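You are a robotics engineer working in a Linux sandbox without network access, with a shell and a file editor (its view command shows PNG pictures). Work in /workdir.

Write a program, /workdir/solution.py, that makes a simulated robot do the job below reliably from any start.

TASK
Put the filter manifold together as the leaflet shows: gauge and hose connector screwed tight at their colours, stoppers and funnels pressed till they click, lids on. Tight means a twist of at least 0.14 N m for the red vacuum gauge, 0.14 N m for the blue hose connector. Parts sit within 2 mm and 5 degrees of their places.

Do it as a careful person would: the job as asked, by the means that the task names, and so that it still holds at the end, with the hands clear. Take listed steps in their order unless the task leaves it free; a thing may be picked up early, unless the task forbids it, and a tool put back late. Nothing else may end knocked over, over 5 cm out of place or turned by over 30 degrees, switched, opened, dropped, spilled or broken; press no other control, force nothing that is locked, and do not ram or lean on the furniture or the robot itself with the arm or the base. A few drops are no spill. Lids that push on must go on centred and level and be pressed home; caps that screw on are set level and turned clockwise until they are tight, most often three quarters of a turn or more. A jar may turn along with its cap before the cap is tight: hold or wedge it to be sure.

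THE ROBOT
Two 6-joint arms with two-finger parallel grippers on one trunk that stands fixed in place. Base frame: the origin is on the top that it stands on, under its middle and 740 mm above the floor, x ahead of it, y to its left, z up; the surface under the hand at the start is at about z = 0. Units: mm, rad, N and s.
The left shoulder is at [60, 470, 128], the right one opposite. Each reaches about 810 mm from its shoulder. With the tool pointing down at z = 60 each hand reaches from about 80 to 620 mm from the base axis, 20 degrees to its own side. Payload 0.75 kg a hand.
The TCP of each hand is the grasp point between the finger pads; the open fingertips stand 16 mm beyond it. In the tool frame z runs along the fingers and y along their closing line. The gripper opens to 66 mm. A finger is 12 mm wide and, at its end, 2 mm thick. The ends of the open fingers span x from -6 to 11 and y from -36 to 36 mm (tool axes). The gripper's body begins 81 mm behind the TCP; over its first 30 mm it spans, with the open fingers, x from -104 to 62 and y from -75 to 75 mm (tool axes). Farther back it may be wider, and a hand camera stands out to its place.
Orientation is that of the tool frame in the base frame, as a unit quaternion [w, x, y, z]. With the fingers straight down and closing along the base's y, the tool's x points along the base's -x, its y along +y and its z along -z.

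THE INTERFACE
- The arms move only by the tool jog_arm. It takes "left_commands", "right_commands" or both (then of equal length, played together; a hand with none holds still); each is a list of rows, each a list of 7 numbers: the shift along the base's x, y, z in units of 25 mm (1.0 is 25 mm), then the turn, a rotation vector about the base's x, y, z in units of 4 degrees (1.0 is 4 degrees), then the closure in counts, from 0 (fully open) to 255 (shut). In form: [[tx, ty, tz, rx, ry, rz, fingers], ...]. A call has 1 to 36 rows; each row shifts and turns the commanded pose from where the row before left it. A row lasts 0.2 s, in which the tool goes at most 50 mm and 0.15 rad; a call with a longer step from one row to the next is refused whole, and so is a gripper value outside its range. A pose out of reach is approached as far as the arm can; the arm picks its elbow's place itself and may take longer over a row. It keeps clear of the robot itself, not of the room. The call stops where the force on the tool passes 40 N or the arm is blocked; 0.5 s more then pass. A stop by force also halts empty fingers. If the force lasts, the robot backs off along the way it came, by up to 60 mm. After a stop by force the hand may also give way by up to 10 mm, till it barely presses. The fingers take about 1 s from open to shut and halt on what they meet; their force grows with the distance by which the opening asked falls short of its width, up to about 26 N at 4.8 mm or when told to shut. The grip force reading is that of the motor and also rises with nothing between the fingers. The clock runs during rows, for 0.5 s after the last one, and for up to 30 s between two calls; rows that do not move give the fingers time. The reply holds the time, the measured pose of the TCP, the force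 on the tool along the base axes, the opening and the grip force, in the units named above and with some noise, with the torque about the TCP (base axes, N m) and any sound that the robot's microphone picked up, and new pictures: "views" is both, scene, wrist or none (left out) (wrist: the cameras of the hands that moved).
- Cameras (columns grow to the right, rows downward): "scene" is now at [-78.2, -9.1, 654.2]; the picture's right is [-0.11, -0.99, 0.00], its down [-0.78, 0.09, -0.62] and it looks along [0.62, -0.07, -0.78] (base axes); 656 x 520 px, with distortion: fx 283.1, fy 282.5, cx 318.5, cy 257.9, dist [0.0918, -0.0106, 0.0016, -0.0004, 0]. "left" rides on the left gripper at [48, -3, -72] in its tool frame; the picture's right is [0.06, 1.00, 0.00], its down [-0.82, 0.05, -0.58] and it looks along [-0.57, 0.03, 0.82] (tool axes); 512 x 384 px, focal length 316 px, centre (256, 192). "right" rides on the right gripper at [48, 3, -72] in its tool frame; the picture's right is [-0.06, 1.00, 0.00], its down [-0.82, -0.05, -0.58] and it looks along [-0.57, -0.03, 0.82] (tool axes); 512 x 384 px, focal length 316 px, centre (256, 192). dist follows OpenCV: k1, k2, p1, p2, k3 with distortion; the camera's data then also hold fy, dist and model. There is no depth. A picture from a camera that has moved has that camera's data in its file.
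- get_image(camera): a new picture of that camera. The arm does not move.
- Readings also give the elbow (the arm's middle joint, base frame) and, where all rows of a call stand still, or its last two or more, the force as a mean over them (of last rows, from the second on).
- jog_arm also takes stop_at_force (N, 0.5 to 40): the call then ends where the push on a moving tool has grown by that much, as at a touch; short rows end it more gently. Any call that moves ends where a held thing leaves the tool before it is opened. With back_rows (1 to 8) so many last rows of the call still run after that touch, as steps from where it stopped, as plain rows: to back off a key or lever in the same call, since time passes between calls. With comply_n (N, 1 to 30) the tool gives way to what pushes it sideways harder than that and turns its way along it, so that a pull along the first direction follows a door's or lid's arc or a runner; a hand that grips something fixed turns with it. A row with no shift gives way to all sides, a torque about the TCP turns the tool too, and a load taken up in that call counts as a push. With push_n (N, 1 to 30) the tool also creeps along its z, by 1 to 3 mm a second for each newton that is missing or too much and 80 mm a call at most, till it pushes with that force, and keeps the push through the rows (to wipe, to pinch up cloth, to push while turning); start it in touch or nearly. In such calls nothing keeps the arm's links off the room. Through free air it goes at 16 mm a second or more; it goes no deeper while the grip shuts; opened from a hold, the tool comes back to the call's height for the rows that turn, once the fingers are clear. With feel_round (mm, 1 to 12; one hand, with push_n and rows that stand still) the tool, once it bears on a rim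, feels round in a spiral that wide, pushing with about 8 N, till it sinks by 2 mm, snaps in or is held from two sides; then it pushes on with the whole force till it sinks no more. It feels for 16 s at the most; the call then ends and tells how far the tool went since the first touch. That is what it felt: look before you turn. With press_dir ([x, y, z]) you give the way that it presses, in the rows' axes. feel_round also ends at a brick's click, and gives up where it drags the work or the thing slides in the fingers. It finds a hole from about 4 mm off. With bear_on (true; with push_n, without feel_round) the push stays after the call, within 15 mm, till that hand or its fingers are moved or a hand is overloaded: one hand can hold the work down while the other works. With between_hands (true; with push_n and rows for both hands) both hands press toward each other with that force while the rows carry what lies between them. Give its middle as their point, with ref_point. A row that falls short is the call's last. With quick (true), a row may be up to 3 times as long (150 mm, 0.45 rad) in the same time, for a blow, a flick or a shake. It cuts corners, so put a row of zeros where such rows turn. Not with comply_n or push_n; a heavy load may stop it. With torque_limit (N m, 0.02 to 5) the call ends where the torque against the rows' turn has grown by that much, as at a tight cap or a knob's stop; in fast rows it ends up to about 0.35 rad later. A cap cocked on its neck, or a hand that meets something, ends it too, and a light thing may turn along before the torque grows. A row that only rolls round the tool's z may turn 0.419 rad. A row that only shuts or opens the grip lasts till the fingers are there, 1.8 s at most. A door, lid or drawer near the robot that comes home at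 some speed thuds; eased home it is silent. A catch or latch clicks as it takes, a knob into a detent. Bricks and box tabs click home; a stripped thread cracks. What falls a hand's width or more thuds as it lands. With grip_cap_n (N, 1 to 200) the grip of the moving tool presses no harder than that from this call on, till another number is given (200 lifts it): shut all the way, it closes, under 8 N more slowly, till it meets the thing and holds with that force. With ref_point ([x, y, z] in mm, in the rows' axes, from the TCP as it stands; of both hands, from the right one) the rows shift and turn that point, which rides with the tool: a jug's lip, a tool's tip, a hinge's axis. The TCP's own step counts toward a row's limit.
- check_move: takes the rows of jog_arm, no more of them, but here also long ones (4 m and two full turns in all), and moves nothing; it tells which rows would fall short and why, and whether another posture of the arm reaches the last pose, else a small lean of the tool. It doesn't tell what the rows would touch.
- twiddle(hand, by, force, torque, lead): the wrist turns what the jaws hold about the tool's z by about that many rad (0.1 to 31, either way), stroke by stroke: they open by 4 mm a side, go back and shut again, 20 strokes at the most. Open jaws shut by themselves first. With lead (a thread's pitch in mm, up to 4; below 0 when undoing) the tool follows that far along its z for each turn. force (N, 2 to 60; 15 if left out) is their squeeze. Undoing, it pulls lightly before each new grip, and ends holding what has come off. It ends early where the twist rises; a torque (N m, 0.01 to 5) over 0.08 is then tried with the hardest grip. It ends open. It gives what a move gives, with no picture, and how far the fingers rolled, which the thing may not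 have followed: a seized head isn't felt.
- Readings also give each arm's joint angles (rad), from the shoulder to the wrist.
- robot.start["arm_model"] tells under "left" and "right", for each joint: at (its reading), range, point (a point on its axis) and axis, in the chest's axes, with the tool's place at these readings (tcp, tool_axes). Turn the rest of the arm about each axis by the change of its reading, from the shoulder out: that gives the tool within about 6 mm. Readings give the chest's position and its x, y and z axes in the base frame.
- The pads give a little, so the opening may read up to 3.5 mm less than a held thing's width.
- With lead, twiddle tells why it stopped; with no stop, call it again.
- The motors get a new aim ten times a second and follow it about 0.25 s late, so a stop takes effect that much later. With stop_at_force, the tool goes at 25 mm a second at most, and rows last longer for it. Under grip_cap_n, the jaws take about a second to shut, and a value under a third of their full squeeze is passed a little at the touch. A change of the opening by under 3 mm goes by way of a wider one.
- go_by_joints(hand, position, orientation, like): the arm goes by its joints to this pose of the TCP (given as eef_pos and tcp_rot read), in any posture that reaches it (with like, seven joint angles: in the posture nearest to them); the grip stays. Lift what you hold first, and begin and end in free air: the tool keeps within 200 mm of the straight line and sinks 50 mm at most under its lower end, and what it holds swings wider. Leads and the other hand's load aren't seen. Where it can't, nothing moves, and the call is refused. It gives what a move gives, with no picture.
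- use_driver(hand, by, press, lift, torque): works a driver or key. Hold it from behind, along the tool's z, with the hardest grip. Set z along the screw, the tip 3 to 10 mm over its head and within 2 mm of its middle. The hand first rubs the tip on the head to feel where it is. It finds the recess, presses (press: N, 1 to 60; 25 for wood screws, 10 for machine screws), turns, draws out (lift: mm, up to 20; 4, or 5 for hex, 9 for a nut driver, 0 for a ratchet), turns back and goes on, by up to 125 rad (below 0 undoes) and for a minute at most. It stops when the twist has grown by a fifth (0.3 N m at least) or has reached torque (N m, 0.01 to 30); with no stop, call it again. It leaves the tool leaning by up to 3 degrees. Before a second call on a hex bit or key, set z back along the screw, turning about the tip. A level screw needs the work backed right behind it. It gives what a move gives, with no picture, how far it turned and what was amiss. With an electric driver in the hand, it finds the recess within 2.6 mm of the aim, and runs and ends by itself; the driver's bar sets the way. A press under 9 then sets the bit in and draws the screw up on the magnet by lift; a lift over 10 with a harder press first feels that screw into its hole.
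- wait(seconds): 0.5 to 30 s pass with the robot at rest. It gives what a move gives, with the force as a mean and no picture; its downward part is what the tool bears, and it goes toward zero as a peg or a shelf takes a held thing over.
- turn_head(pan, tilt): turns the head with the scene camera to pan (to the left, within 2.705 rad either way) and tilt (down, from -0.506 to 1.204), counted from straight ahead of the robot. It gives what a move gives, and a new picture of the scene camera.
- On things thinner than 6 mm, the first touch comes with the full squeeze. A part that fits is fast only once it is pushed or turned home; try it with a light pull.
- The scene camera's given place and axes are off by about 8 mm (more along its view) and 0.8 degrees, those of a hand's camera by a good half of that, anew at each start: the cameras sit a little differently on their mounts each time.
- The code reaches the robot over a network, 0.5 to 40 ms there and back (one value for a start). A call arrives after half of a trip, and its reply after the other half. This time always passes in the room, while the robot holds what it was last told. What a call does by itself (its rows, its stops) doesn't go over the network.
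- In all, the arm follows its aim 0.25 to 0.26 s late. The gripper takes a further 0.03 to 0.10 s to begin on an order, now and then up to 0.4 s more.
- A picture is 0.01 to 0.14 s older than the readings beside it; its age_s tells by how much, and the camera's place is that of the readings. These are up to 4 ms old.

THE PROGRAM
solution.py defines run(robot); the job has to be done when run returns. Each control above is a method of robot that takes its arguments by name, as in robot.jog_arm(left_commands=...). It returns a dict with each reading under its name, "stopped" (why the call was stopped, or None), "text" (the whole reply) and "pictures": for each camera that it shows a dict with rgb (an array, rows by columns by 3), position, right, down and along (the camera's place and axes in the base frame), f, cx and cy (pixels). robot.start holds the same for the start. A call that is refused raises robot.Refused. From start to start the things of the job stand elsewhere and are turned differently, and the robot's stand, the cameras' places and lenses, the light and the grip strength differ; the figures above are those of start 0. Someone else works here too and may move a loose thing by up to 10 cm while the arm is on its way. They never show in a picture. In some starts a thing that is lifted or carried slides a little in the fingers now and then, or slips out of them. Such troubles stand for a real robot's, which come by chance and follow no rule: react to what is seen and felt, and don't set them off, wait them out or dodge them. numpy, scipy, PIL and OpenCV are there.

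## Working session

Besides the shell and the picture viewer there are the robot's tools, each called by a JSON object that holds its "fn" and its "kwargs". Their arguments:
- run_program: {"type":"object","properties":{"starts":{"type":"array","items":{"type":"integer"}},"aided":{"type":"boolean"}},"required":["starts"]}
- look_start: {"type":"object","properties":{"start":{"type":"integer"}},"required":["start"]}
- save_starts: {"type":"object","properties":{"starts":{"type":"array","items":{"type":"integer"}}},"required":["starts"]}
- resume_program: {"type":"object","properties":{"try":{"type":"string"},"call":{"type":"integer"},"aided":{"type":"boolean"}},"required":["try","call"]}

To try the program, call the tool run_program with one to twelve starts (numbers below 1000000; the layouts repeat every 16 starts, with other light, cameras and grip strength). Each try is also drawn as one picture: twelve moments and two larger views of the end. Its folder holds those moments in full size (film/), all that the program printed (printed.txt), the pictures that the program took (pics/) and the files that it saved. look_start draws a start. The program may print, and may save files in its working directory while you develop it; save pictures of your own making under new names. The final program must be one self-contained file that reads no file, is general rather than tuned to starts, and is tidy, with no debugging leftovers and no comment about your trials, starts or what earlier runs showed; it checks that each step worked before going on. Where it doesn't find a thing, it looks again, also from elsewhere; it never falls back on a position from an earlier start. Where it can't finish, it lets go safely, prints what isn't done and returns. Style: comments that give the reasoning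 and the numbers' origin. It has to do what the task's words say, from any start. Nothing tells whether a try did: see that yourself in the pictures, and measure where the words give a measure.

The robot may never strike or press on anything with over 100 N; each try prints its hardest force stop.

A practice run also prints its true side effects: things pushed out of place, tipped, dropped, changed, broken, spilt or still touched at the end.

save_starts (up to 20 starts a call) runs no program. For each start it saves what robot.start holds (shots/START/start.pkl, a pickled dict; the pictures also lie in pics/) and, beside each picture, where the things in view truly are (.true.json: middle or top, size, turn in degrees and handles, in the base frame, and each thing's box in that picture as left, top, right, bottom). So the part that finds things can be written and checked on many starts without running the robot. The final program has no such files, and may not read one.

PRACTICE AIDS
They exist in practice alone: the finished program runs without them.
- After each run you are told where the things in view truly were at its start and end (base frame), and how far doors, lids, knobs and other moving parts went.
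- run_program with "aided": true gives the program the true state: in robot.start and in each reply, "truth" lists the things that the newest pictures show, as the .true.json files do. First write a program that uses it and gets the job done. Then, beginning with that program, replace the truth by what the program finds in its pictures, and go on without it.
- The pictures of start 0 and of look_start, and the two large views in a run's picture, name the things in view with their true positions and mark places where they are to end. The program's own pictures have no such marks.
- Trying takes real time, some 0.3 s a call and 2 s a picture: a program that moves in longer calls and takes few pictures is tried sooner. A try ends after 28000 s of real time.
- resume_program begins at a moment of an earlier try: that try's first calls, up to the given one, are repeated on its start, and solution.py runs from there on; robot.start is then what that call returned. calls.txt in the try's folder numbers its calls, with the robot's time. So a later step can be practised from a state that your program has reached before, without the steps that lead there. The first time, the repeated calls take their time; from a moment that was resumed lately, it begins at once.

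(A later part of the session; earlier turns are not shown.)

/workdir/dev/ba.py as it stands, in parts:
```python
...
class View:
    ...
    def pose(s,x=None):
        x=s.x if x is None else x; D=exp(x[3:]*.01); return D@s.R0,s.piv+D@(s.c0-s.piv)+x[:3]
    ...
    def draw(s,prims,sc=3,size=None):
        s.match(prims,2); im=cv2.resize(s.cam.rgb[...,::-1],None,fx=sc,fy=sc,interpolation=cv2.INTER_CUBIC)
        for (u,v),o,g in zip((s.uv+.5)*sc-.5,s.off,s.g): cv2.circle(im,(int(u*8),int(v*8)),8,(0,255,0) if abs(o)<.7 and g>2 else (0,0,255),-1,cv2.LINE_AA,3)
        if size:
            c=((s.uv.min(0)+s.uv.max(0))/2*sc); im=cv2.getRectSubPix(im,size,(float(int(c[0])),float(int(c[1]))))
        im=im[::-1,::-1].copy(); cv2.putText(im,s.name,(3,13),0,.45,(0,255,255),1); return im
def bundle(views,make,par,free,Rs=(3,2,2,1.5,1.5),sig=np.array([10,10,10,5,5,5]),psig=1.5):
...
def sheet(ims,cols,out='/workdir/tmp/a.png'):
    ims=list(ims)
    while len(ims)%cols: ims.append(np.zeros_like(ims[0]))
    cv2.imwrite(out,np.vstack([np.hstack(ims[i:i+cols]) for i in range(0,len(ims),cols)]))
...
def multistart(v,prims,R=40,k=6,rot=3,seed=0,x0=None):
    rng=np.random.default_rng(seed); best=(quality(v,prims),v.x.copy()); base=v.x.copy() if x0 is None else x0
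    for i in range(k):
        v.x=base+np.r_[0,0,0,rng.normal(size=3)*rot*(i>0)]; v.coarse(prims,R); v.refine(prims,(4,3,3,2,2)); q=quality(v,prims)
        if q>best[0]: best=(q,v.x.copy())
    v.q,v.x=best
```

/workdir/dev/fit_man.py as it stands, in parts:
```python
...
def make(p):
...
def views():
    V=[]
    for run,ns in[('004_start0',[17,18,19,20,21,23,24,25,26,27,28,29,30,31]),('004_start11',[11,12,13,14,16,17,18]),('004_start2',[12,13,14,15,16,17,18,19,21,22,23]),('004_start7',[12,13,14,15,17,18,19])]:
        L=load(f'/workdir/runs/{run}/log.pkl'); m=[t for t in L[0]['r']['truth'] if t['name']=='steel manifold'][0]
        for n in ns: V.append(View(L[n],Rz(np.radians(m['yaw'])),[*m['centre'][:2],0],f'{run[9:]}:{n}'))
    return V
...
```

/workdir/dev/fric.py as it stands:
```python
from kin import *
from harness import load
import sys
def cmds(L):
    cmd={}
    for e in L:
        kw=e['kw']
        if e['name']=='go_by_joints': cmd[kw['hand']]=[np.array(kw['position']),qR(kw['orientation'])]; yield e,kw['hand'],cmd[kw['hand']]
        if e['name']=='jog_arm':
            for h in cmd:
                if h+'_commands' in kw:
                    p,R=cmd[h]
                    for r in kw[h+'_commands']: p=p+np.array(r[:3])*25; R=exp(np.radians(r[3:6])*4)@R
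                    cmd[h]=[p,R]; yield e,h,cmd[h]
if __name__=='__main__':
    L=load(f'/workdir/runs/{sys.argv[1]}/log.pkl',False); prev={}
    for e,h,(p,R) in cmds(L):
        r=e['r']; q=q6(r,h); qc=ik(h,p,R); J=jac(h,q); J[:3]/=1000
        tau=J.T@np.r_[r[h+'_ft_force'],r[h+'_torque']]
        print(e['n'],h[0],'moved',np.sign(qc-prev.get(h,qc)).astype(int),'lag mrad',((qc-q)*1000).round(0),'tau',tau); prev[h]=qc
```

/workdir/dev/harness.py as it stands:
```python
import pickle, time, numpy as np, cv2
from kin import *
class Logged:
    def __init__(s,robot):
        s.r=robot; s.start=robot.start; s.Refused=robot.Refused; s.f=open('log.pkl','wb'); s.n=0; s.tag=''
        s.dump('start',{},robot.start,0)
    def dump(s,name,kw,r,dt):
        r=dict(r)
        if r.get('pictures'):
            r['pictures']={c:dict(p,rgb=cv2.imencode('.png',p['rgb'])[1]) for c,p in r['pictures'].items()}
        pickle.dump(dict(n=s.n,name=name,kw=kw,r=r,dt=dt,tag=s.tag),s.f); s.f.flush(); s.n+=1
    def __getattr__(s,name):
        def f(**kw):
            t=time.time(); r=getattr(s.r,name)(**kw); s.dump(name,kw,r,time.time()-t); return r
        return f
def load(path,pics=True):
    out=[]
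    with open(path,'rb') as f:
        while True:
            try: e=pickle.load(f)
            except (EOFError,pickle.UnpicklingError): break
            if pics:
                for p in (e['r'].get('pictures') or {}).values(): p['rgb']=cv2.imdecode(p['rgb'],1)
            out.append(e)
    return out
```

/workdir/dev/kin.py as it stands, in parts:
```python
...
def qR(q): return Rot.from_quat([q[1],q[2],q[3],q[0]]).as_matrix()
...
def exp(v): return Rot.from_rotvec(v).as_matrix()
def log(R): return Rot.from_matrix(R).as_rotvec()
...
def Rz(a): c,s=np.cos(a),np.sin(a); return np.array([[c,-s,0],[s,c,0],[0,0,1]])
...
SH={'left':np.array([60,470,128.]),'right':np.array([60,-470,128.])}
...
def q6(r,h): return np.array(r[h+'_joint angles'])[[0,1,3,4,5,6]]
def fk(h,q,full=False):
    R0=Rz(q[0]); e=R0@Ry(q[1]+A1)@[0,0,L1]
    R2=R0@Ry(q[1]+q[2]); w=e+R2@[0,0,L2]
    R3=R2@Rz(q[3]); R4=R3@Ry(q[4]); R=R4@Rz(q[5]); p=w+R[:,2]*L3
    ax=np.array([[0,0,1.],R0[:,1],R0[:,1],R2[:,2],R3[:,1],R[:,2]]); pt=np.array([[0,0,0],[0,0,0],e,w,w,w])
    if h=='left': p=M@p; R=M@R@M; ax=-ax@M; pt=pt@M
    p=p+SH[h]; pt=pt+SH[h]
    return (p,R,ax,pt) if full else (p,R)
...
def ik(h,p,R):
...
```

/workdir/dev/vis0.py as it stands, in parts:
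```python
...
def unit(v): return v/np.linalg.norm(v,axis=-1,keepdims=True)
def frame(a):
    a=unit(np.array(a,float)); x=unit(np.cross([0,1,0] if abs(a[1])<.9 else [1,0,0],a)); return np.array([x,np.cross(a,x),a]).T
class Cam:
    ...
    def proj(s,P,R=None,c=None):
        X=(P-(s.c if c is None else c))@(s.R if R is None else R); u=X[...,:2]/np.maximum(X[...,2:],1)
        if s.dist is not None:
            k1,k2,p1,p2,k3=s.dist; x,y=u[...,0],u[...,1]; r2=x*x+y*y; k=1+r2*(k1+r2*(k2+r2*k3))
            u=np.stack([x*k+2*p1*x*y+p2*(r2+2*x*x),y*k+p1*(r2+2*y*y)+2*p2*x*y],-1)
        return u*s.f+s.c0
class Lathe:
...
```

View /workdir/tmp/a.png

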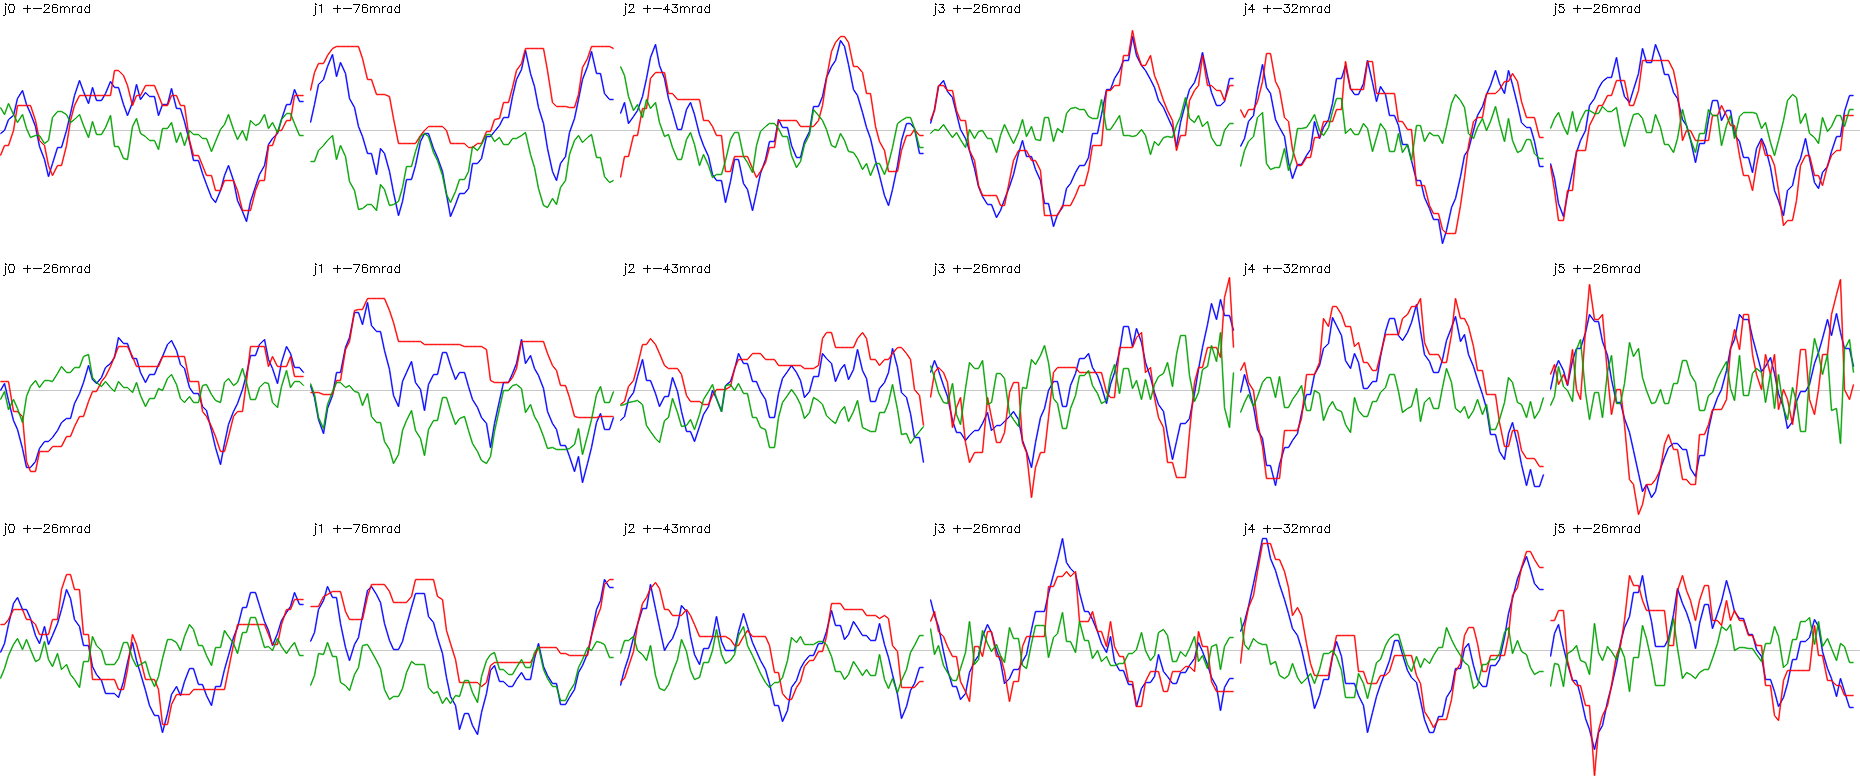

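```bash
cd /workdir/dev; cat > fric3.py <<'E'
from fric import *
L=load(f'/workdir/runs/005_start1/log.pkl',False); h='right'; D=[]
for e,hh,(p,R) in cmds(L):
    if hh==h and e['tag']=='fric': D.append((ik(h,p,R)*1000,q6(e['r'],h)*1000,p,np.array(e['r'][h+'_eef_pos']),e['r']['clock'],e['r'][h+'_ft_force']))
for a,b in zip(D[:34],D[1:35]):
    print('dcmd',(b[0]-a[0]).round(0),'dq',(b[1]-a[1]).round(0),'lag',(b[0]-b[1]).round(0),'dp cmd',(b[2]-a[2]).round(1),'dp',(b[3]-a[3]).round(1),round(b[4]-a[4],1))
E
python3 fric3.py | tr -d '.' >/dev/null; python3 fric3.py | sed 's/\. / /g; s/\.\]/]/g'
```

```text
dcmd [ 1 11  4  3  2 -3] dq [ 2 11  7  2 -2 -5] lag [  3 -19  18   0  -5   2] dp cmd [-1.3 -0.2 -5.8] dp [-1.5  0  -6.8] 0.7
dcmd [ 2 12 -7  5  4 -5] dq [ 0  5  0  5  2 -6] lag [  5 -12  11  -0  -3   3] dp cmd [-0.8  2  -3.1] dp [-1.2  0.6 -2.8] 0.8
dcmd [ 1  3  2  1  1 -3] dq [3 0 7 0 0 0] lag [ 3 -9  6  1 -2  1] dp cmd [-0.9 -0.2 -2 ] dp [-1.8 -0.2 -1.6] 0.7
dcmd [ 3  8  2 -2  7  4] dq [ 5  5  0 -1  2  6] lag [ 2 -6  8 -0  3 -1] dp cmd [-1.8 -0.6 -3.9] dp [-2   0.8 -2.3] 0.7
dcmd [ 2  7  5 -1  6  5] dq [0 4 9 0 5 0] lag [ 3 -4  4 -2  4  4] dp cmd [-1.7 -1.5 -4.2] dp [-1.8 -2.3 -4.2] 0.8
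dcmd [ -3 -13   6  -3  -6   4] dq [ 0  1  0 -4  7  8] lag [  0 -17  10  -1  -8  -0] dp cmd [ 1.1 -1.6  3.9] dp [-0.4 -1.7 -0.3] 0.7
dcmd [-2  8  7 -3 -1  2] dq [ 0  0 10 -2  0  0] lag [ -1  -9   7  -2 -10   2] dp cmd [ 0.4 -1.8 -5.6] dp [-1  -1.8 -2.5] 0.8
dcmd [-3 -7  4 -2 -7  2] dq [-3  0  2  0 -7  0] lag [ -1 -16   9  -4  -9   4] dp cmd [ 1.3 -0.8  1.6] dp [ 1.7 -0.4 -0.9] 0.7
dcmd [ -4 -14  -7  -2  -2   5] dq [-4  0  0 -6 -2  5] lag [ -1 -30   2   0  -9   4] dp cmd [2.8 0  8.2] dp [ 2  -1.5 -0.2] 0.7
dcmd [-3 -5 -4 -4 -2  1] dq [-1  0  0 -2 -7  2] lag [ -3 -36  -2  -2  -5   3] dp cmd [ 2.3 -0.1  3.6] dp [ 2.2  0.2 -0.3] 0.8
dcmd [ -3 -11  -6  -4  -6   2] dq [-4  0 -7 -5 -1  2] lag [ -2 -47  -1  -0 -10   3] dp cmd [3.2 0.5 6.7] dp [ 3.3 -0.1  2 ] 0.7
dcmd [ 3 -6 -4 -2 -4  1] dq [-2 -7  0 -2 -7  0] lag [  3 -46  -6  -0  -7   5] dp cmd [0.3 1.8 4.1] dp [1.5 1.1 2.8] 0.9
dcmd [  3 -10  -6  -2   4   1] dq [  2 -12  -2   0  -4   2] lag [  4 -44 -10  -2   0   4] dp cmd [-0.7  0.8  6 ] dp [-0.2  0.8  5.8] 0.7
dcmd [0 0 0 0 0 0] dq [0 0 0 0 0 0] lag [  4 -44 -10  -2   0   4] dp cmd [0 0 0] dp [0  0.1 0.3] 0.7
dcmd [  3 -13   7  -3   2   4] dq [ 4 -9  0  0  2  3] lag [  3 -47  -3  -5   1   5] dp cmd [-2.3 -1.4  3.5] dp [-1.4  0.4  3.6] 0.8
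dcmd [ 3 15  2  1  2 -5] dq [ 5  0  0 -2  0  0] lag [  1 -32  -1  -1   2  -0] dp cmd [-1.5  1  -7.3] dp [-1.8  1.1  0.3] 0.7
dcmd [ 4 -3 -4  2  7 -3] dq [3 0 0 0 5 0] lag [  2 -35  -5   1   4  -3] dp cmd [-1.9  0.8  2.5] dp [-1.6  0.5  0.1] 0.9
dcmd [  3 -11  -7   3  -4  -1] dq [ 2 -1  0  5  0 -5] lag [  3 -45 -12  -1  -0   1] dp cmd [-0.4  2.6  6.7] dp [-1.3  0.9  0.3] 0.7
dcmd [ -2 -12  -3   2   3   3] dq [  0 -13  -7   4   4   0] lag [  1 -44  -8  -3  -1   3] dp cmd [ 0.1 -0.7  6.4] dp [-0.2  0.5  7.4] 0.7
dcmd [ -2 -14  -4   4   2   3] dq [  0 -15   0   2   0   3] lag [ -2 -42 -12  -1   1   3] dp cmd [-0.1 -0.5  7.1] dp [-0.9 -0.3  7.2] 0.8
dcmd [ 3  8 -6  3  4  5] dq [ 0  0 -2  0  0  6] lag [  2 -34 -16   2   5   2] dp cmd [-0.9  2  -1.8] dp [-0.2  0.3  0.6] 0.7
dcmd [-3 13 -2 -3  6 -3] dq [ 0  0 -3  0  3  0] lag [ -1 -21 -15  -1   8  -0] dp cmd [ 1.4 -1.1 -5 ] dp [0.4 0.5 1.5] 0.8
dcmd [0 0 0 0 0 0] dq [ 0  0  0 -2  0  0] lag [ -1 -21 -15   1   8  -0] dp cmd [0 0 0] dp [0  0  0.1] 0.7
dcmd [ 1  9 -7 -3  3  4] dq [  0   0 -12   0  12   0] lag [  0 -13 -10  -2  -1   3] dp cmd [ 0.8  1.2 -1.6] dp [0.2 0.1 3.5] 0.7
dcmd [ 2 14  7 -2 -6 -3] dq [ 0  5  0 -2 -7  0] lag [ 3 -4 -3 -2  0  0] dp cmd [-0.3  0.7 -8.3] dp [ 1.3  0.9 -2.6] 1.0
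dcmd [-1  5  7 -4 -1 -3] dq [ 5  3  5 -9  0  0] lag [-3 -2 -1  2 -1 -3] dp cmd [ 0.4 -1.8 -4.3] dp [-0.7 -0.5 -3.1] 0.7
dcmd [0 0 0 0 0 0] dq [0 2 0 0 0 0] lag [-3 -4 -1  2 -1 -3] dp cmd [0 0 0] dp [ 0.1 -0.1 -1 ] 0.8
dcmd [-3 -9 -8 -5  3 -4] dq [-1  0  0  0  0 -2] lag [ -6 -13  -9  -2   2  -5] dp cmd [ 2.4 -0.8  6.4] dp [ 0.3 -0.3 -0.1] 0.7
dcmd [-2 -5 -2  2  6 -1] dq [-2  0  0  0  7 -4] lag [ -6 -18 -11   0   0  -2] dp cmd [-0.2 -1.1  2.8] dp [ 0.3 -1.8 -0.2] 0.7
dcmd [ 2 -9 -7  1 -6 -4] dq [ -4   0  -4   2   0 -10] lag [  1 -27 -14  -0  -5   4] dp cmd [0.2 2.5 6.1] dp [0.9 0.4 1.2] 0.8
dcmd [  4 -13   6   4  -5  -1] dq [ 2 -2 -3  0 -8  2] lag [  2 -38  -5   3  -2   1] dp cmd [-2.6  0.5  4 ] dp [0.9 2  1.7] 0.8
dcmd [ -3 -13   6   1   4  -3] dq [ 0 -8  2  0  0  0] lag [ -1 -43  -1   4   2  -2] dp cmd [-0.8 -3   3.7] dp [-0.5 -0.4  3.7] 0.8
dcmd [ 2  7  5  2 -2 -5] dq [ 2  0  3  2  0 -2] lag [ -1 -36   1   5  -0  -4] dp cmd [-1   0.5 -4.5] dp [-1  -0.3 -0.5] 0.7
dcmd [-1  7  6  1 -5  4] dq [0 0 5 2 0 0] lag [ -2 -29   2   4  -5  -1] dp cmd [ 0.2  0.1 -4.8] dp [-1.1 -0.6 -1.9] 0.7
```

```bash
cd /workdir/dev; cat > kcal.py <<'E'
from fit_man import *
import sys
par=pickle.load(open('/workdir/tmp/kerr.pkl','rb'))[0]; prims=make(par); out=[]
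run=sys.argv[1]
L=load(f'/workdir/runs/{run}/log.pkl'); m=[t for t in L[0]['r']['truth'] if t['name']=='steel manifold'][0]
for h in('right','left'):
    D=np.eye(3); dp=np.zeros(3); hist=[]
    for e in L:
        if e['tag']!='cal' or h not in (e['r'].get('pictures') or {}): continue
        v=View(e,Rz(np.radians(m['yaw'])),[*m['centre'][:2],0],f"{run[9:]}:{e['n']}")
        x0=np.median(hist,0) if hist else np.zeros(6)
        try:
            v.x=x0.copy(); multistart(v,prims,R=45,k=2,rot=3,x0=x0)
            if v.q<.62: multistart(v,prims,R=60,k=10,rot=5,seed=2,x0=x0)
        except Exception as ex: print('fail',ex); continue
        if v.q>.62: hist.append(v.x)
        R,c=v.pose(); R=v.Rw@R; c=v.Rw@c+v.pw; r=e['r']
        J=np.array([(v.res(v.x+np.eye(6)[k]*.01)-v.res())/.01 for k in range(6)]).T
        out.append(dict(name=v.name,h=h,q=q6(r,h),R=R,c=c,R0=v.cam.R,c0=v.cam.c,p=np.array(r[h+'_eef_pos']),Rt=qR(r[h+'_tcp_rot']),qual=v.q,P=v.P@v.Rw.T+v.pw,n=v.n,t=v.t,w=v.ww,f=v.cam.f,cc=v.cam.c0,man=np.array(m['centre'])))
print(run,[round(o['qual'],2) for o in out])
pickle.dump(out,open(f'/workdir/tmp/kcal_{run}.pkl','wb'))
E
export OMP_NUM_THREADS=1 OPENBLAS_NUM_THREADS=1; (python3 kcal.py 005_start12; python3 kcal.py 005_start8) & python3 kcal.py 005_start5; wait
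cat > kfit.py <<'E'
from kin import *
import pickle
from scipy.optimize import least_squares
names=['d0','d1','d2','d3','d4','d5','g1','g2','g3','g4','g5','cx','cy','cz','rx','ry','rz','bx','by','bz','brx','bry','tx','ty','tz']
def grav(h,q):
    p,R,ax,pt=fk(h,q,True); tau=np.zeros(6)
    for m,c,k in((.8,(pt[1]+pt[2])/2,2),(.9,(pt[2]+pt[3])/2,3),(.9,pt[3]+R[:,2]*80,5)):
        tau[:k]+=(np.cross(c-pt[:k],[0,0,-9.81e-3*m])*ax[:k]).sum(1)
    return tau
def camera(o,x):
    h,q=o['h'],o['q']; g=o['g']; p0,R0=o['fk']
    p,R=fk(h,q+x[:6]*.01+np.r_[0,x[6:11]]*g*.01); D=R@R0.T; B=exp([x[20]*.01,x[21]*.01,0])
    c=p+D@(o['c0']-p0)+R@x[11:14]; Rc=R@exp(x[14:17]*.01)@R0.T@o['R0']
    return B@Rc,B@(c-SH[h])+SH[h]+x[17:20]
def fit(O,sig):
    free=np.nonzero(sig)[0]
    def full(y): x=np.zeros(len(sig)); x[free]=y[3:]; return x
    def res(y,rep=False):
        x=full(y); r=[]; W=Rz(y[2]*.01); rp=[]
        for o in O:
            R,c=camera(o,x); Rm=W@o['R']; cm=W@(o['c']-o['man'])+o['man']+[y[0],y[1],0]; piv=cm+Rm[:,2]*200
            D=R@Rm.T; dp=c+D@(piv-cm)-piv; r+=[dp/.7,log(D)*100/.6]; rp.append(np.r_[Rm.T@dp,np.degrees(log(D))])
        if rep: return np.array(rp)
        return np.concatenate(r+[y[:3]/[.3,.3,.5],y[3:]/sig[free]])
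    s=least_squares(res,np.zeros(3+len(free)),loss='soft_l1'); return full(s.x),res(s.x,True)
if __name__=='__main__':
  for label,sig in(('offs+cam',[5]*6+[0]*5+[4]*3+[.8]*3+[0]*8),('+grav',[5]*6+[1]*5+[4]*3+[.8]*3+[0]*8),('+base',[5]*6+[1]*5+[4]*3+[.8]*3+[10]*3+[2]*2+[0]*3)):
    print(label)
    for run in('005_start12','005_start5','005_start8'):
      A=pickle.load(open(f'/workdir/tmp/kcal_{run}.pkl','rb'))
      for h in('right','left'):
        O=[o for o in A if o['h']==h and o['qual']>.62]
        for o in O: o['g']=grav(h,o['q']); o['fk']=fk(h,o['q'])
        x,r=fit(O,np.array(sig,float)); print(run[4:],h[0],len(O),'rms',np.sqrt(np.median(r**2,0)*2.2).round(1),' '.join(f'{n}={v:.1f}' for n,v,s in zip(names,x,sig) if s))
E
python3 kfit.py
```

```text
005_start5 [0.66, 0.7, 0.8, 0.72, 0.74, 0.77, 0.75, 0.77, 0.72, 0.66, 0.68, 0.71, 0.7, 0.7, 0.68, 0.71, 0.74, 0.77, 0.7, 0.75, 0.72, 0.7, 0.69, 0.71, 0.7, 0.71, 0.68, 0.7, 0.61, 0.61, 0.65, 0.7, 0.63, 0.7, 0.66, 0.7, 0.65, 0.66, 0.56, 0.66, 0.63, 0.71, 0.67, 0.65]
005_start12 [0.74, 0.74, 0.75, 0.73, 0.71, 0.75, 0.78, 0.74, 0.71, 0.75, 0.72, 0.72, 0.74, 0.77, 0.79, 0.72, 0.81, 0.77, 0.7, 0.76, 0.73, 0.76, 0.36, 0.73, 0.74, 0.79, 0.79, 0.73, 0.74, 0.7, 0.73, 0.74, 0.79, 0.73, 0.73, 0.78, 0.75, 0.78, 0.82, 0.84, 0.72, 0.73, 0.79, 0.8]
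005_start8 [0.65, 0.73, 0.65, 0.69, 0.69, 0.68, 0.68, 0.71, 0.67, 0.71, 0.7, 0.74, 0.65, 0.7, 0.7, 0.7, 0.67, 0.67, 0.72, 0.73, 0.71, 0.69, 0.72, 0.78, 0.78, 0.78, 0.76, 0.81, 0.76, 0.77, 0.73, 0.74, 0.79, 0.8, 0.76, 0.73, 0.81, 0.75, 0.79, 0.75, 0.74, 0.79, 0.79, 0.74]
offs+cam
start12 r 22 rms [0.4 0.7 0.5 0.1 0.2 0. ] d0=0.1 d1=0.8 d2=-0.4 d3=-2.7 d4=1.8 d5=3.6 cx=-0.9 cy=0.5 cz=1.7 rx=1.2 ry=-0.3 rz=0.1
start12 l 21 rms [0.4 0.6 0.8 0.1 0.2 0.1] d0=2.7 d1=0.2 d2=-0.3 d3=-7.7 d4=-0.0 d5=-3.2 cx=-6.4 cy=1.9 cz=0.9 rx=0.4 ry=0.6 rz=0.0
start5 r 22 rms [0.6 0.6 0.5 0.1 0.2 0. ] d0=-2.2 d1=-0.3 d2=-0.3 d3=5.6 d4=2.1 d5=-0.6 cx=2.5 cy=0.7 cz=-11.7 rx=-0.3 ry=0.7 rz=-0.0
start5 l 19 rms [0.6 0.7 0.7 0.2 0.2 0.1] d0=-2.0 d1=-0.8 d2=-0.3 d3=3.7 d4=2.8 d5=-1.3 cx=5.4 cy=1.5 cz=-10.8 rx=0.2 ry=-0.2 rz=0.0
start8 r 22 rms [0.4 0.5 0.7 0.1 0.1 0.1] d0=0.2 d1=-0.2 d2=0.6 d3=-1.3 d4=-1.0 d5=5.0 cx=4.0 cy=2.0 cz=-2.5 rx=-0.3 ry=0.7 rz=0.0
start8 l 22 rms [0.4 0.5 0.5 0.  0.2 0.1] d0=0.4 d1=-0.8 d2=-0.3 d3=0.5 d4=-1.4 d5=-1.3 cx=-1.3 cy=-5.7 cz=-3.7 rx=0.7 ry=-0.2 rz=0.1
+grav
start12 r 22 rms [0.4 0.5 0.5 0.1 0.2 0. ] d0=0.2 d1=1.2 d2=-0.5 d3=-2.7 d4=1.8 d5=3.6 g1=-0.0 g2=-0.0 g3=-0.4 g4=-0.2 g5=0.0 cx=-0.8 cy=0.4 cz=1.3 rx=1.2 ry=-0.4 rz=0.1
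start12 l 21 rms [0.3 0.5 0.7 0.1 0.1 0.1] d0=2.7 d1=0.3 d2=0.1 d3=-7.7 d4=-0.1 d5=-3.1 g1=-0.0 g2=-0.1 g3=-0.4 g4=-0.1 g5=0.0 cx=-6.4 cy=2.0 cz=0.5 rx=0.4 ry=0.6 rz=0.0
start5 r 22 rms [0.5 0.3 0.3 0.1 0.2 0.1] d0=-2.3 d1=-1.1 d2=4.6 d3=5.5 d4=1.9 d5=-0.4 g1=0.1 g2=-1.1 g3=0.5 g4=-0.0 g5=-0.0 cx=2.7 cy=0.8 cz=-11.7 rx=-0.3 ry=0.7 rz=-0.0
start5 l 19 rms [0.6 0.7 0.7 0.2 0.2 0.1] d0=-2.1 d1=-1.2 d2=-1.2 d3=3.8 d4=2.6 d5=-1.2 g1=0.0 g2=0.3 g3=0.2 g4=-1.0 g5=-0.0 cx=5.1 cy=1.3 cz=-11.0 rx=0.2 ry=-0.2 rz=0.0
start8 r 22 rms [0.3 0.4 0.7 0.1 0.1 0.1] d0=0.2 d1=0.6 d2=0.1 d3=-1.3 d4=-1.0 d5=4.9 g1=-0.1 g2=0.1 g3=-0.2 g4=-0.9 g5=0.0 cx=4.4 cy=2.0 cz=-3.5 rx=-0.3 ry=0.4 rz=0.1
start8 l 22 rms [0.5 0.5 0.3 0.1 0.1 0.1] d0=0.3 d1=-1.4 d2=3.9 d3=0.7 d4=-1.9 d5=-1.2 g1=0.1 g2=-0.9 g3=-0.0 g4=-0.3 g5=0.0 cx=-1.3 cy=-6.0 cz=-4.7 rx=0.6 ry=-0.1 rz=0.1
+base
start12 r 22 rms [0.3 0.5 0.6 0.1 0.2 0.1] d0=0.9 d1=0.4 d2=0.3 d3=-2.8 d4=1.6 d5=3.9 g1=0.0 g2=-0.0 g3=-0.0 g4=0.0 g5=0.0 cx=-0.7 cy=0.7 cz=2.6 rx=1.3 ry=-0.3 rz=0.1 bx=3.7 by=-0.5 bz=1.4 brx=0.1 bry=0.1
start12 l 21 rms [0.4 0.3 0.6 0.1 0.1 0.1] d0=2.3 d1=-1.2 d2=1.8 d3=-7.9 d4=-0.3 d5=-3.1 g1=0.0 g2=-0.3 g3=0.3 g4=0.1 g5=0.0 cx=-5.4 cy=1.2 cz=2.2 rx=0.0 ry=0.2 rz=0.1 bx=-1.3 by=-4.3 bz=3.4 brx=0.6 bry=1.0
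start5 r 22 rms [0.2 0.3 0.4 0.1 0.1 0.1] d0=-1.4 d1=0.4 d2=0.8 d3=5.0 d4=1.6 d5=-0.7 g1=-0.0 g2=-0.3 g3=-0.2 g4=0.1 g5=0.0 cx=1.8 cy=1.0 cz=-11.3 rx=0.1 ry=0.8 rz=-0.0 bx=1.4 by=-5.2 bz=2.7 brx=0.3 bry=0.8
start5 l 19 rms [0.3 0.4 0.6 0.1 0.1 0.1] d0=-1.0 d1=-0.5 d2=-1.9 d3=3.5 d4=2.2 d5=-1.2 g1=0.0 g2=0.4 g3=0.9 g4=-0.3 g5=0.0 cx=4.7 cy=0.5 cz=-8.3 rx=-0.4 ry=-0.2 rz=0.0 bx=4.0 by=3.5 bz=5.4 brx=-0.2 bry=1.0
start8 r 22 rms [0.3 0.4 0.5 0.1 0.1 0.1] d0=0.2 d1=-0.4 d2=0.3 d3=-1.6 d4=-1.0 d5=5.1 g1=-0.0 g2=0.1 g3=0.1 g4=-0.3 g5=0.0 cx=4.7 cy=2.3 cz=-1.5 rx=-0.1 ry=0.3 rz=0.1 bx=-0.3 by=1.3 bz=2.5 brx=-0.2 bry=0.8
start8 l 22 rms [0.3 0.4 0.4 0.1 0.1 0.1] d0=0.0 d1=-0.2 d2=1.2 d3=0.4 d4=-2.8 d5=-1.4 g1=-0.0 g2=-0.2 g3=-0.1 g4=0.0 g5=-0.0 cx=-1.9 cy=-6.2 cz=-3.2 rx=0.2 ry=-0.3 rz=0.1 bx=-3.6 by=1.8 bz=6.2 brx=0.1 bry=0.8
```

```bash
cd /workdir; python3 - <<'E'
import cv2,numpy as np,pickle
a=cv2.imread('runs/003_start0/pics/006_right.png'); b=cv2.imread('runs/003_start0/pics/037_right.png')
o=[]
for im in(a,b):
    im=(255*(im/255.)**.5).astype(np.uint8); im=cv2.resize(im,None,fx=1.75,fy=1.75,interpolation=cv2.INTER_CUBIC)
    for x in range(0,512,50): cv2.line(im,(int(x*1.75),0),(int(x*1.75),8),(0,0,255)); cv2.putText(im,str(x),(int(x*1.75),20),0,.4,(0,0,255))
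    for y in range(0,384,50): cv2.line(im,(0,int(y*1.75)),(8,int(y*1.75)),(0,0,255)); cv2.putText(im,str(y),(10,int(y*1.75)+4),0,.4,(0,0,255))
    o.append(im)
cv2.imwrite('tmp/a.png',np.hstack(o))
E
```

```text
(no output)
```

View /workdir/tmp/a.png

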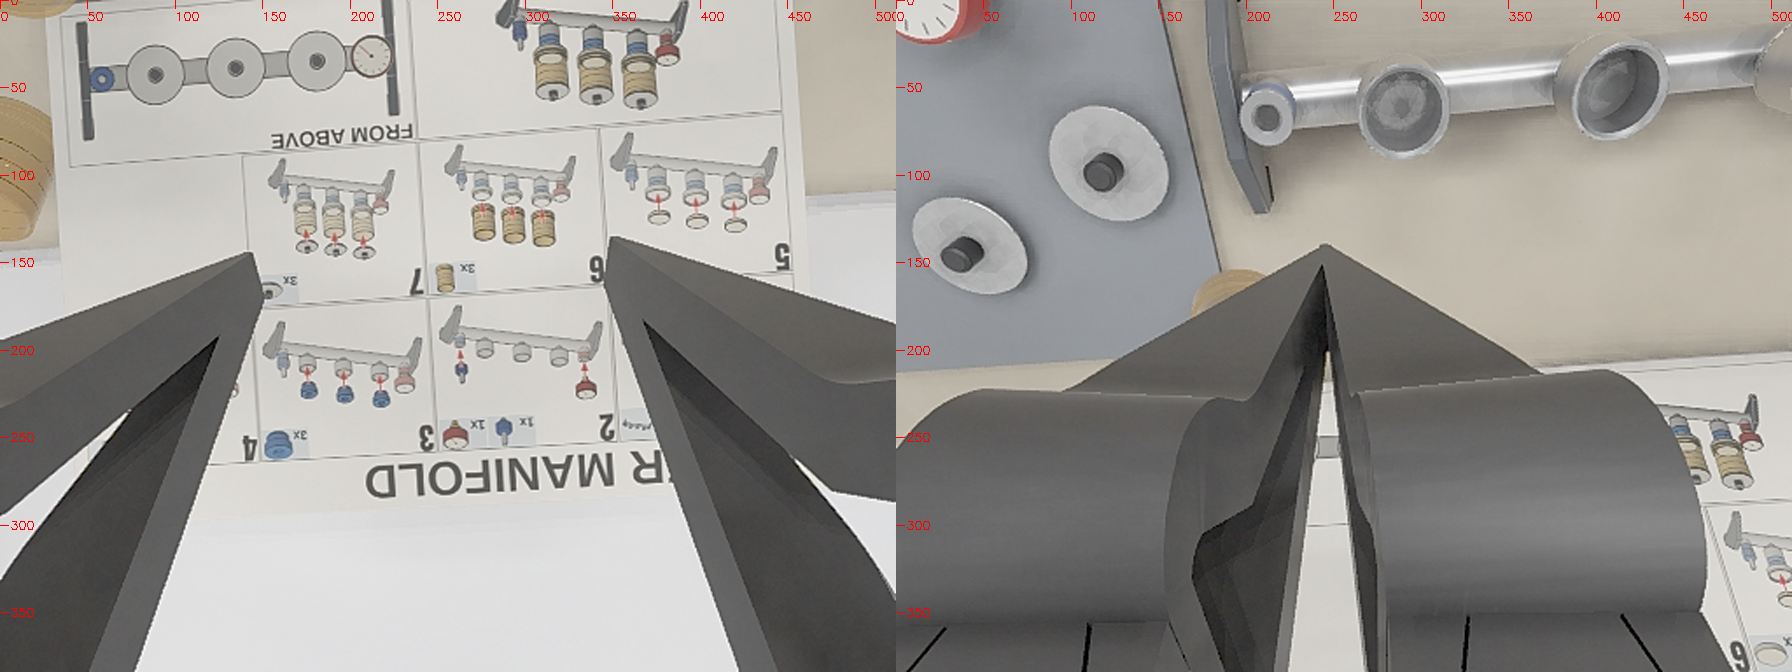

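```bash
cd /workdir/dev; cat > fit_parts.py <<'E'
from ba import *
import sys, pickle
def V_(run,ns,p,a=(0,0,1)):
    L=load(f'/workdir/runs/{run}/log.pkl'); return [View(L[n],frame(a),p,f'{run[9:]}:{n}') for n in ns]
S={}
S['base']=(dict(sr=4.8,sl=22,kr=10.2,kz=25,cz=36,R=26,H=50.5,ri=23,rd=46,g=46),lambda p:[Lathe([(0,0,0,0),(p['sr']-1,0,0,0),(p['sr'],1,.5,1),(p['sr'],p['sl'],0,0),(p['kr'],p['sl'],1,1),(p['kr'],p['kz'],0,1),(p['R'],p['cz'],1,1),(p['R'],p['g'],0,1),(p['R'],p['H'],1,0),(p['ri'],p['H'],1,0),(p['ri']-.5,p['rd'],1,0),(0,p['rd'],0,0)])],('R','H','g'),
   lambda:V_('004_start0',[4,5,6,7],[196,26,0])+V_('004_start11',[22,23],[395,51,0])+V_('004_start0',[14,15,16],np.array([519,387,16])-25*np.array([0,-.866,.5]),[0,-.866,.5]))
S['stopper']=(dict(R=18,H=25,z1=14,pr=14.7,z2=3,br=12.5,hc=7.2,hr=5,hz=22.5),lambda p:[Lathe([(0,0,0,0),(p['br'],0,.5,1),(p['pr'],p['z2'],.5,1),(p['pr'],p['z1'],0,0),(p['R'],p['z1'],1,1),(p['R'],p['H'],1,0),(p['hc'],p['H'],1,0),(p['hr'],p['hz'],1,0),(p['hr'],1,0,0),(0,1,0,0)])],('R','H'),
   lambda:V_('004_start0',[8,9,10],[144,130,0])+V_('004_start11',[19,20,21],[201,149,6]))
S['frit']=(dict(R=22,H=9,z0=.5,z1=8.3,rt=21.3),lambda p:[Lathe([(0,0,0,0),(p['R']-.5,0,0,0),(p['R'],p['z0'],1,1),(p['R'],p['z1'],1,0),(p['rt'],p['H'],1,0),(0,p['H'],0,0)])],('R','H'),lambda:V_('004_start0',[11,12,13],[367,147,12]))
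S['lid']=(dict(R=30,z0=6,z1=8,kr=8,kz=10,H=25,k1=23.5,kt=6.5),lambda p:[Lathe([(0,0,0,0),(24,0,0,0),(24,p['z0'],0,0),(p['R'],p['z0'],1,0),(p['R'],p['z1'],1,0),(p['kr'],p['kz'],1,1),(p['kr'],p['k1'],1,0),(p['kt'],p['H'],1,0),(0,p['H'],0,0)])],('R','H'),lambda:V_('004_start0',[32,33,34],[406,-399,6])+V_('004_start0',[24,25],[367,-307,6])+V_('004_start2',[10],[317,-257,6]))
S['funnel']=(dict(R=30,z1=12,r1=27,r2=28,H=78,ri=26,z2=15),lambda p:[Lathe([(26.5,0,0,0),(p['R'],0,1,1),(p['R'],p['z1'],0,1),(p['r1'],p['z2'],0,1),(p['r2'],p['H'],1,0),(p['ri'],p['H'],1,0),(25,14,0,0),(26.5,0,0,0)])],('R','H'),lambda:V_('005_start12',[8,9,10,11,12],[469,-191,0])+V_('004_start2',[4],[386,-148,0])+V_('004_start2',[5,6,7],[434,-174,0]))
if __name__=='__main__':
  ims=[]
  for name in sys.argv[1:]:
    par,make,fix,vs=S[name]; V=vs()
    for v in V: multistart(v,make(par),R=45,k=6)
    for k in range(3):
        bundle([v for v in V if v.q>.3],make,par,[k for k in par if k not in fix],Rs=(4,3,2,2),psig=2)
        for v in V: multistart(v,make(par),R=45,k=3,seed=k,x0=np.zeros(6))
    print(name,[round(v.q,2) for v in V]); 
    ims+=[v.draw(make(par),2.4,(380,340)) for v in (V[:3] if name in('frit',) else [V[i] for i in {'base':(0,2,3,6),'stopper':(1,2,5),'lid':(0,2),'funnel':(1,2,3)}[name]])]
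  sheet(ims,5)
E
python3 fit_parts.py base stopper frit lid funnel | awk 'NR%4==3||NR%4==0'
```

```text
{'sr': 4.96, 'sl': 22.78, 'kr': 6.67, 'kz': 23.51, 'cz': 38.54, 'ri': 22.82, 'rd': 47.79} rms 0.41
base [0.69, 0.53, 0.7, 0.57, 0.63, 0.66, 0.2, 0.18, 0.26]
{'z1': 14.63, 'pr': 14.55, 'z2': 3.44, 'br': 12.02, 'hc': 7.35, 'hr': 5.31, 'hz': 23.22} rms 0.29
stopper [0.89, 0.84, 0.83, 0.84, 0.76, 0.79]
{'z0': 1.46, 'z1': 8.98, 'rt': 22.02} rms 0.22
frit [0.86, 0.95, 0.94]
{'z0': 8.46, 'z1': 8.49, 'kr': 7.88, 'kz': 9.64, 'k1': 23.46, 'kt': 6.47} rms 0.24
lid [0.87, 0.89, 0.88, 0.88, 0.93, 0.84]
{'z1': 12.0, 'r1': 27.38, 'r2': 29.08, 'ri': 26.5, 'z2': 14.99} rms 0.34
funnel [0.78, 0.81, 0.62, 0.75, 0.66, 0.64, 0.72, 0.55, 0.73]
```

View /workdir/tmp/a.png

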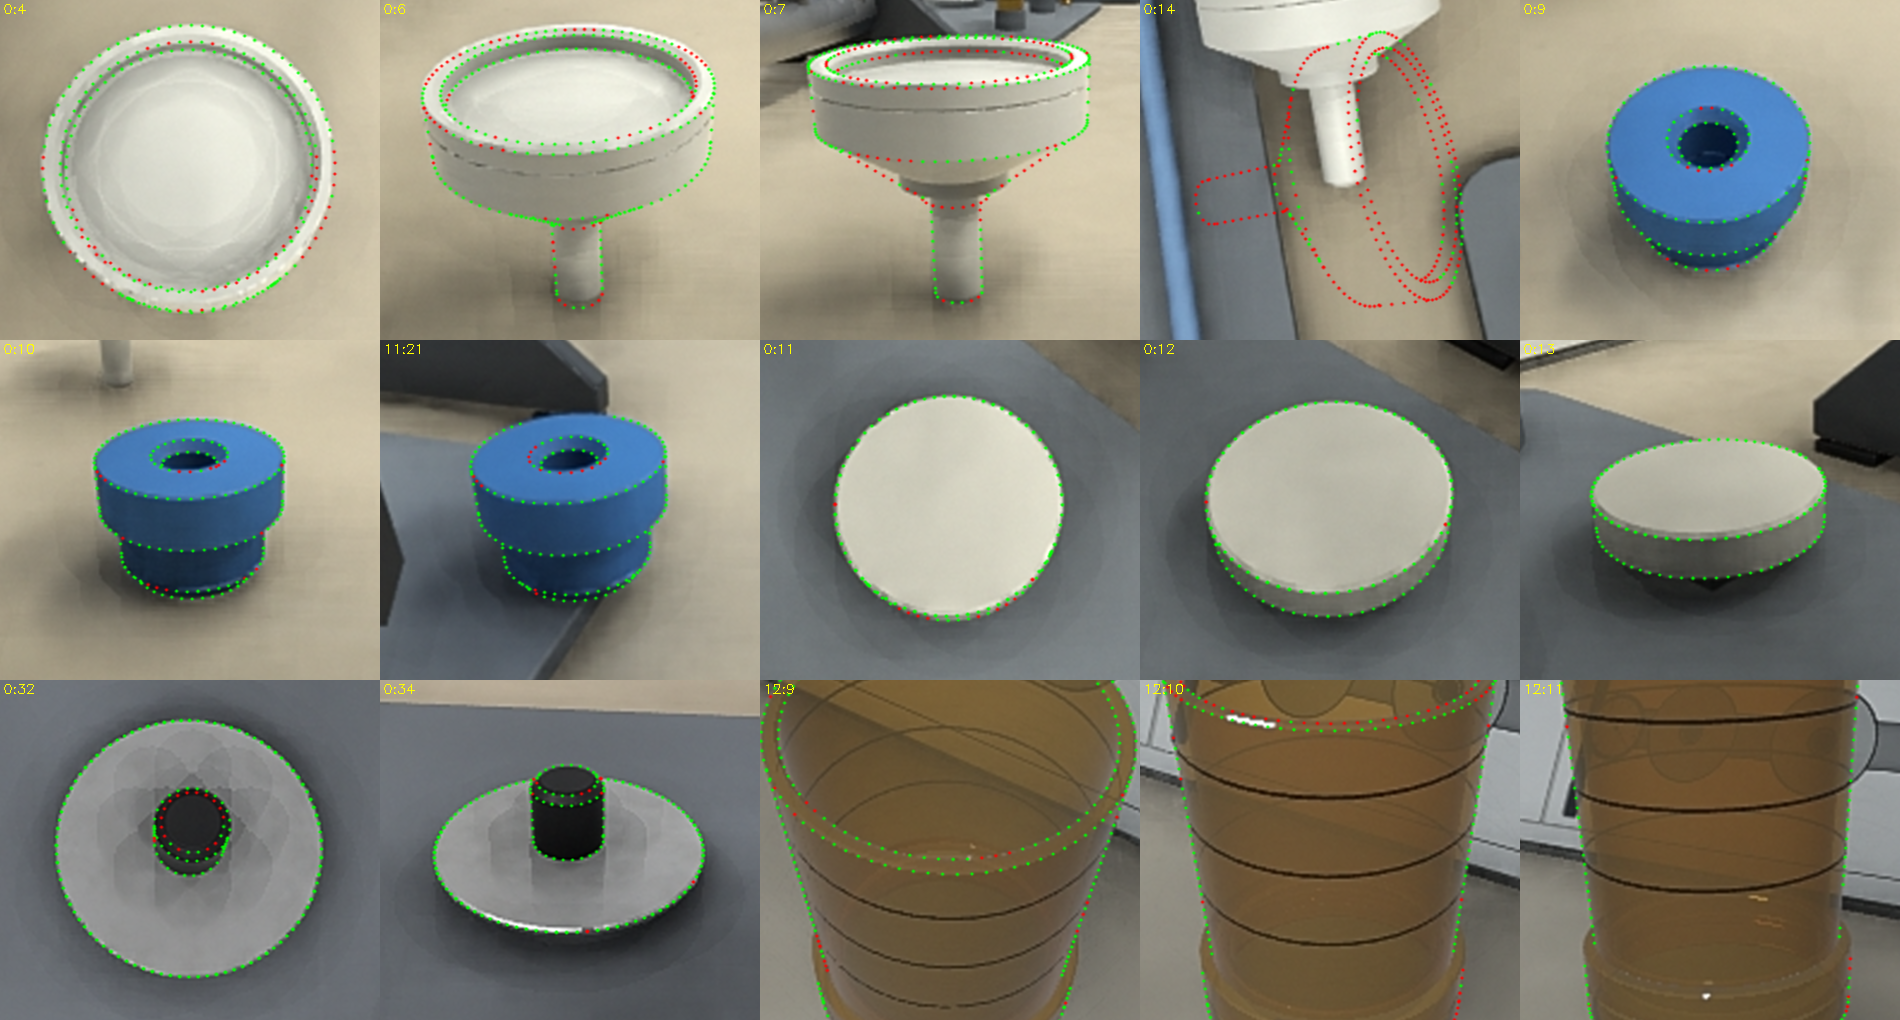

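```bash
cd /workdir/dev; cat > fit_parts2.py <<'E'
from fit_parts import *
S['base']=(dict(sr=4.9,sl=23,kr=10.2,kz=26.5,cz=38.5,R=26,H=50.5,ri=23.3,rd=47,r2=22.5,R2=25.5),lambda p:[Lathe([(0,0,0,0),(p['sr']-1,0,0,0),(p['sr'],1,.5,1),(p['sr'],p['sl'],0,0),(p['kr'],p['sl'],1,1),(p['kr'],p['kz'],0,1),(p['R2'],p['cz'],1,1),(p['R2'],46,0,0),(p['R'],46.5,0,1),(p['R'],p['H'],1,0),(p['ri'],p['H'],1,0),(p['r2'],p['rd'],1,0),(0,p['rd'],0,0)])],('R','H'),
   lambda:V_('004_start0',[4,5,6,7],[196,26,0])+V_('004_start11',[22,23],[395,51,0])+V_('004_start0',[14,15,16],np.array([519,387,16])-25*np.array([.866,.03,.5]),[.866,.03,.5]))
S['gauge']=(dict(tr=4.5,tl=10,hr=8.5,z1=22,R=20,H=42,c=1.2,dr=18),lambda p:[Lathe([(0,0,0,0),(p['tr']-1,0,0,0),(p['tr'],1,.5,1),(p['tr'],p['tl'],0,0),(p['hr'],p['tl'],.5,.5),(p['hr'],p['z1'],0,0),(p['R']-p['c'],p['z1'],0,0),(p['R'],p['z1']+p['c'],1,1),(p['R'],p['H']-p['c'],1,0),(p['R']-p['c'],p['H'],0,0),(p['dr'],p['H'],1,0),(0,p['H'],0,0)])],('H',),
   lambda:V_('004_start7',[4,5,6,7,8],np.array([217,-238,21])-21*np.array([-1,-.02,0]),[-1,-.02,0])+V_('005_start12',[4,5,6],[128,-268,0]))
def rect(v,H,k=9,W=34):
    R,c=v.pose(); d=unit(np.r_[c[:2],0]); t=np.cross([0,0,1],d); r=np.arange(-W*k,W*k)/k; z=(H+6)-np.arange((H+12)*k)/k
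    P=r[None,:,None]*t+z[:,None,None]*np.array([0,0,1]); uv=v.cam.proj(P,R,c).astype(np.float32); im=cv2.remap(v.cam.rgb[...,::-1].copy(),uv[...,0],uv[...,1],cv2.INTER_CUBIC)
    ov=im.copy()
    for a in range(-30,31,5): cv2.line(ov,((a+W)*k,0),((a+W)*k,2000),(0,0,255) if a%10==0 else (255,255,0))
    for a in range(0,H+6,5): cv2.line(ov,(0,(H+6-a)*k),(2000,(H+6-a)*k),(0,0,255) if a%10==0 else (255,255,0)); cv2.putText(im,str(a),(0,(H+6-a)*k),0,.4,(0,0,0))
    print(v.name,'elev',np.degrees(np.arctan2(c[2]-H/2,np.hypot(*c[:2]))).round(),'dist',np.linalg.norm(c).round())
    return cv2.addWeighted(im,.75,ov,.25,0)
if __name__=='__main__':
  ims=[]
  for name,idx in(('base',(6,7)),('gauge',(3,))):
    par,make,fix,vs=S[name]; V=vs()
    for v in V: multistart(v,make(par),R=45,k=6)
    for k in range(2):
        bundle([v for v in V if v.q>.4],make,par,[k for k in par if k not in fix],Rs=(4,3,2,2),psig=1)
        for v in V: multistart(v,make(par),R=45,k=4,seed=k,x0=np.zeros(6))
    print(name,[round(v.q,2) for v in V]); ims+=[rect(V[i],52) for i in idx]
  sheet(ims,3)
E
python3 fit_parts2.py; python3 show.py /workdir/tmp/b.png 4 1.3 90,20,430,350 005_start5:4,6,7,11 005_start12:4,7,11,12; python3 - <<'E'
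from harness import load
for run in ('005_start12','005_start5','005_start8'):
    L=load(f'/workdir/runs/{run}/log.pkl',False); seen=set()
    for e in L:
        for t in e['r'].get('truth',[]):
            if ('gauge' in t['name'] or 'conn' in t['name']) and t['name'] not in seen: print(run,e['n'],t); seen.add(t['name'])
E
```

```text
{'sr': 4.9, 'sl': 22.99, 'kr': 10.64, 'kz': 28.61, 'cz': 38.18, 'ri': 23.62, 'rd': 46.09, 'r2': 23.24, 'R2': 26.02} rms 0.38
{'sr': 4.96, 'sl': 23.34, 'kr': 10.73, 'kz': 28.72, 'cz': 38.03, 'ri': 23.84, 'rd': 45.7, 'r2': 23.55, 'R2': 26.13} rms 0.34
base [0.75, 0.76, 0.5, 0.63, 0.79, 0.36, 0.73, 0.77, 0.76]
0:14 elev 14.0 dist 177.0
0:15 elev -9.0 dist 158.0
{'tr': 4.48, 'tl': 10.06, 'hr': 8.67, 'z1': 22.22, 'R': 20.81, 'c': 1.03, 'dr': 18.84} rms 0.35
{'tr': 4.51, 'tl': 10.01, 'hr': 8.69, 'z1': 22.52, 'R': 20.92, 'c': 1.14, 'dr': 18.91} rms 0.3
gauge [0.7, 0.75, 0.78, 0.56, 0.7, 0.93, 0.9, 0.9]
7:7 elev 1.0 dist 175.0
```

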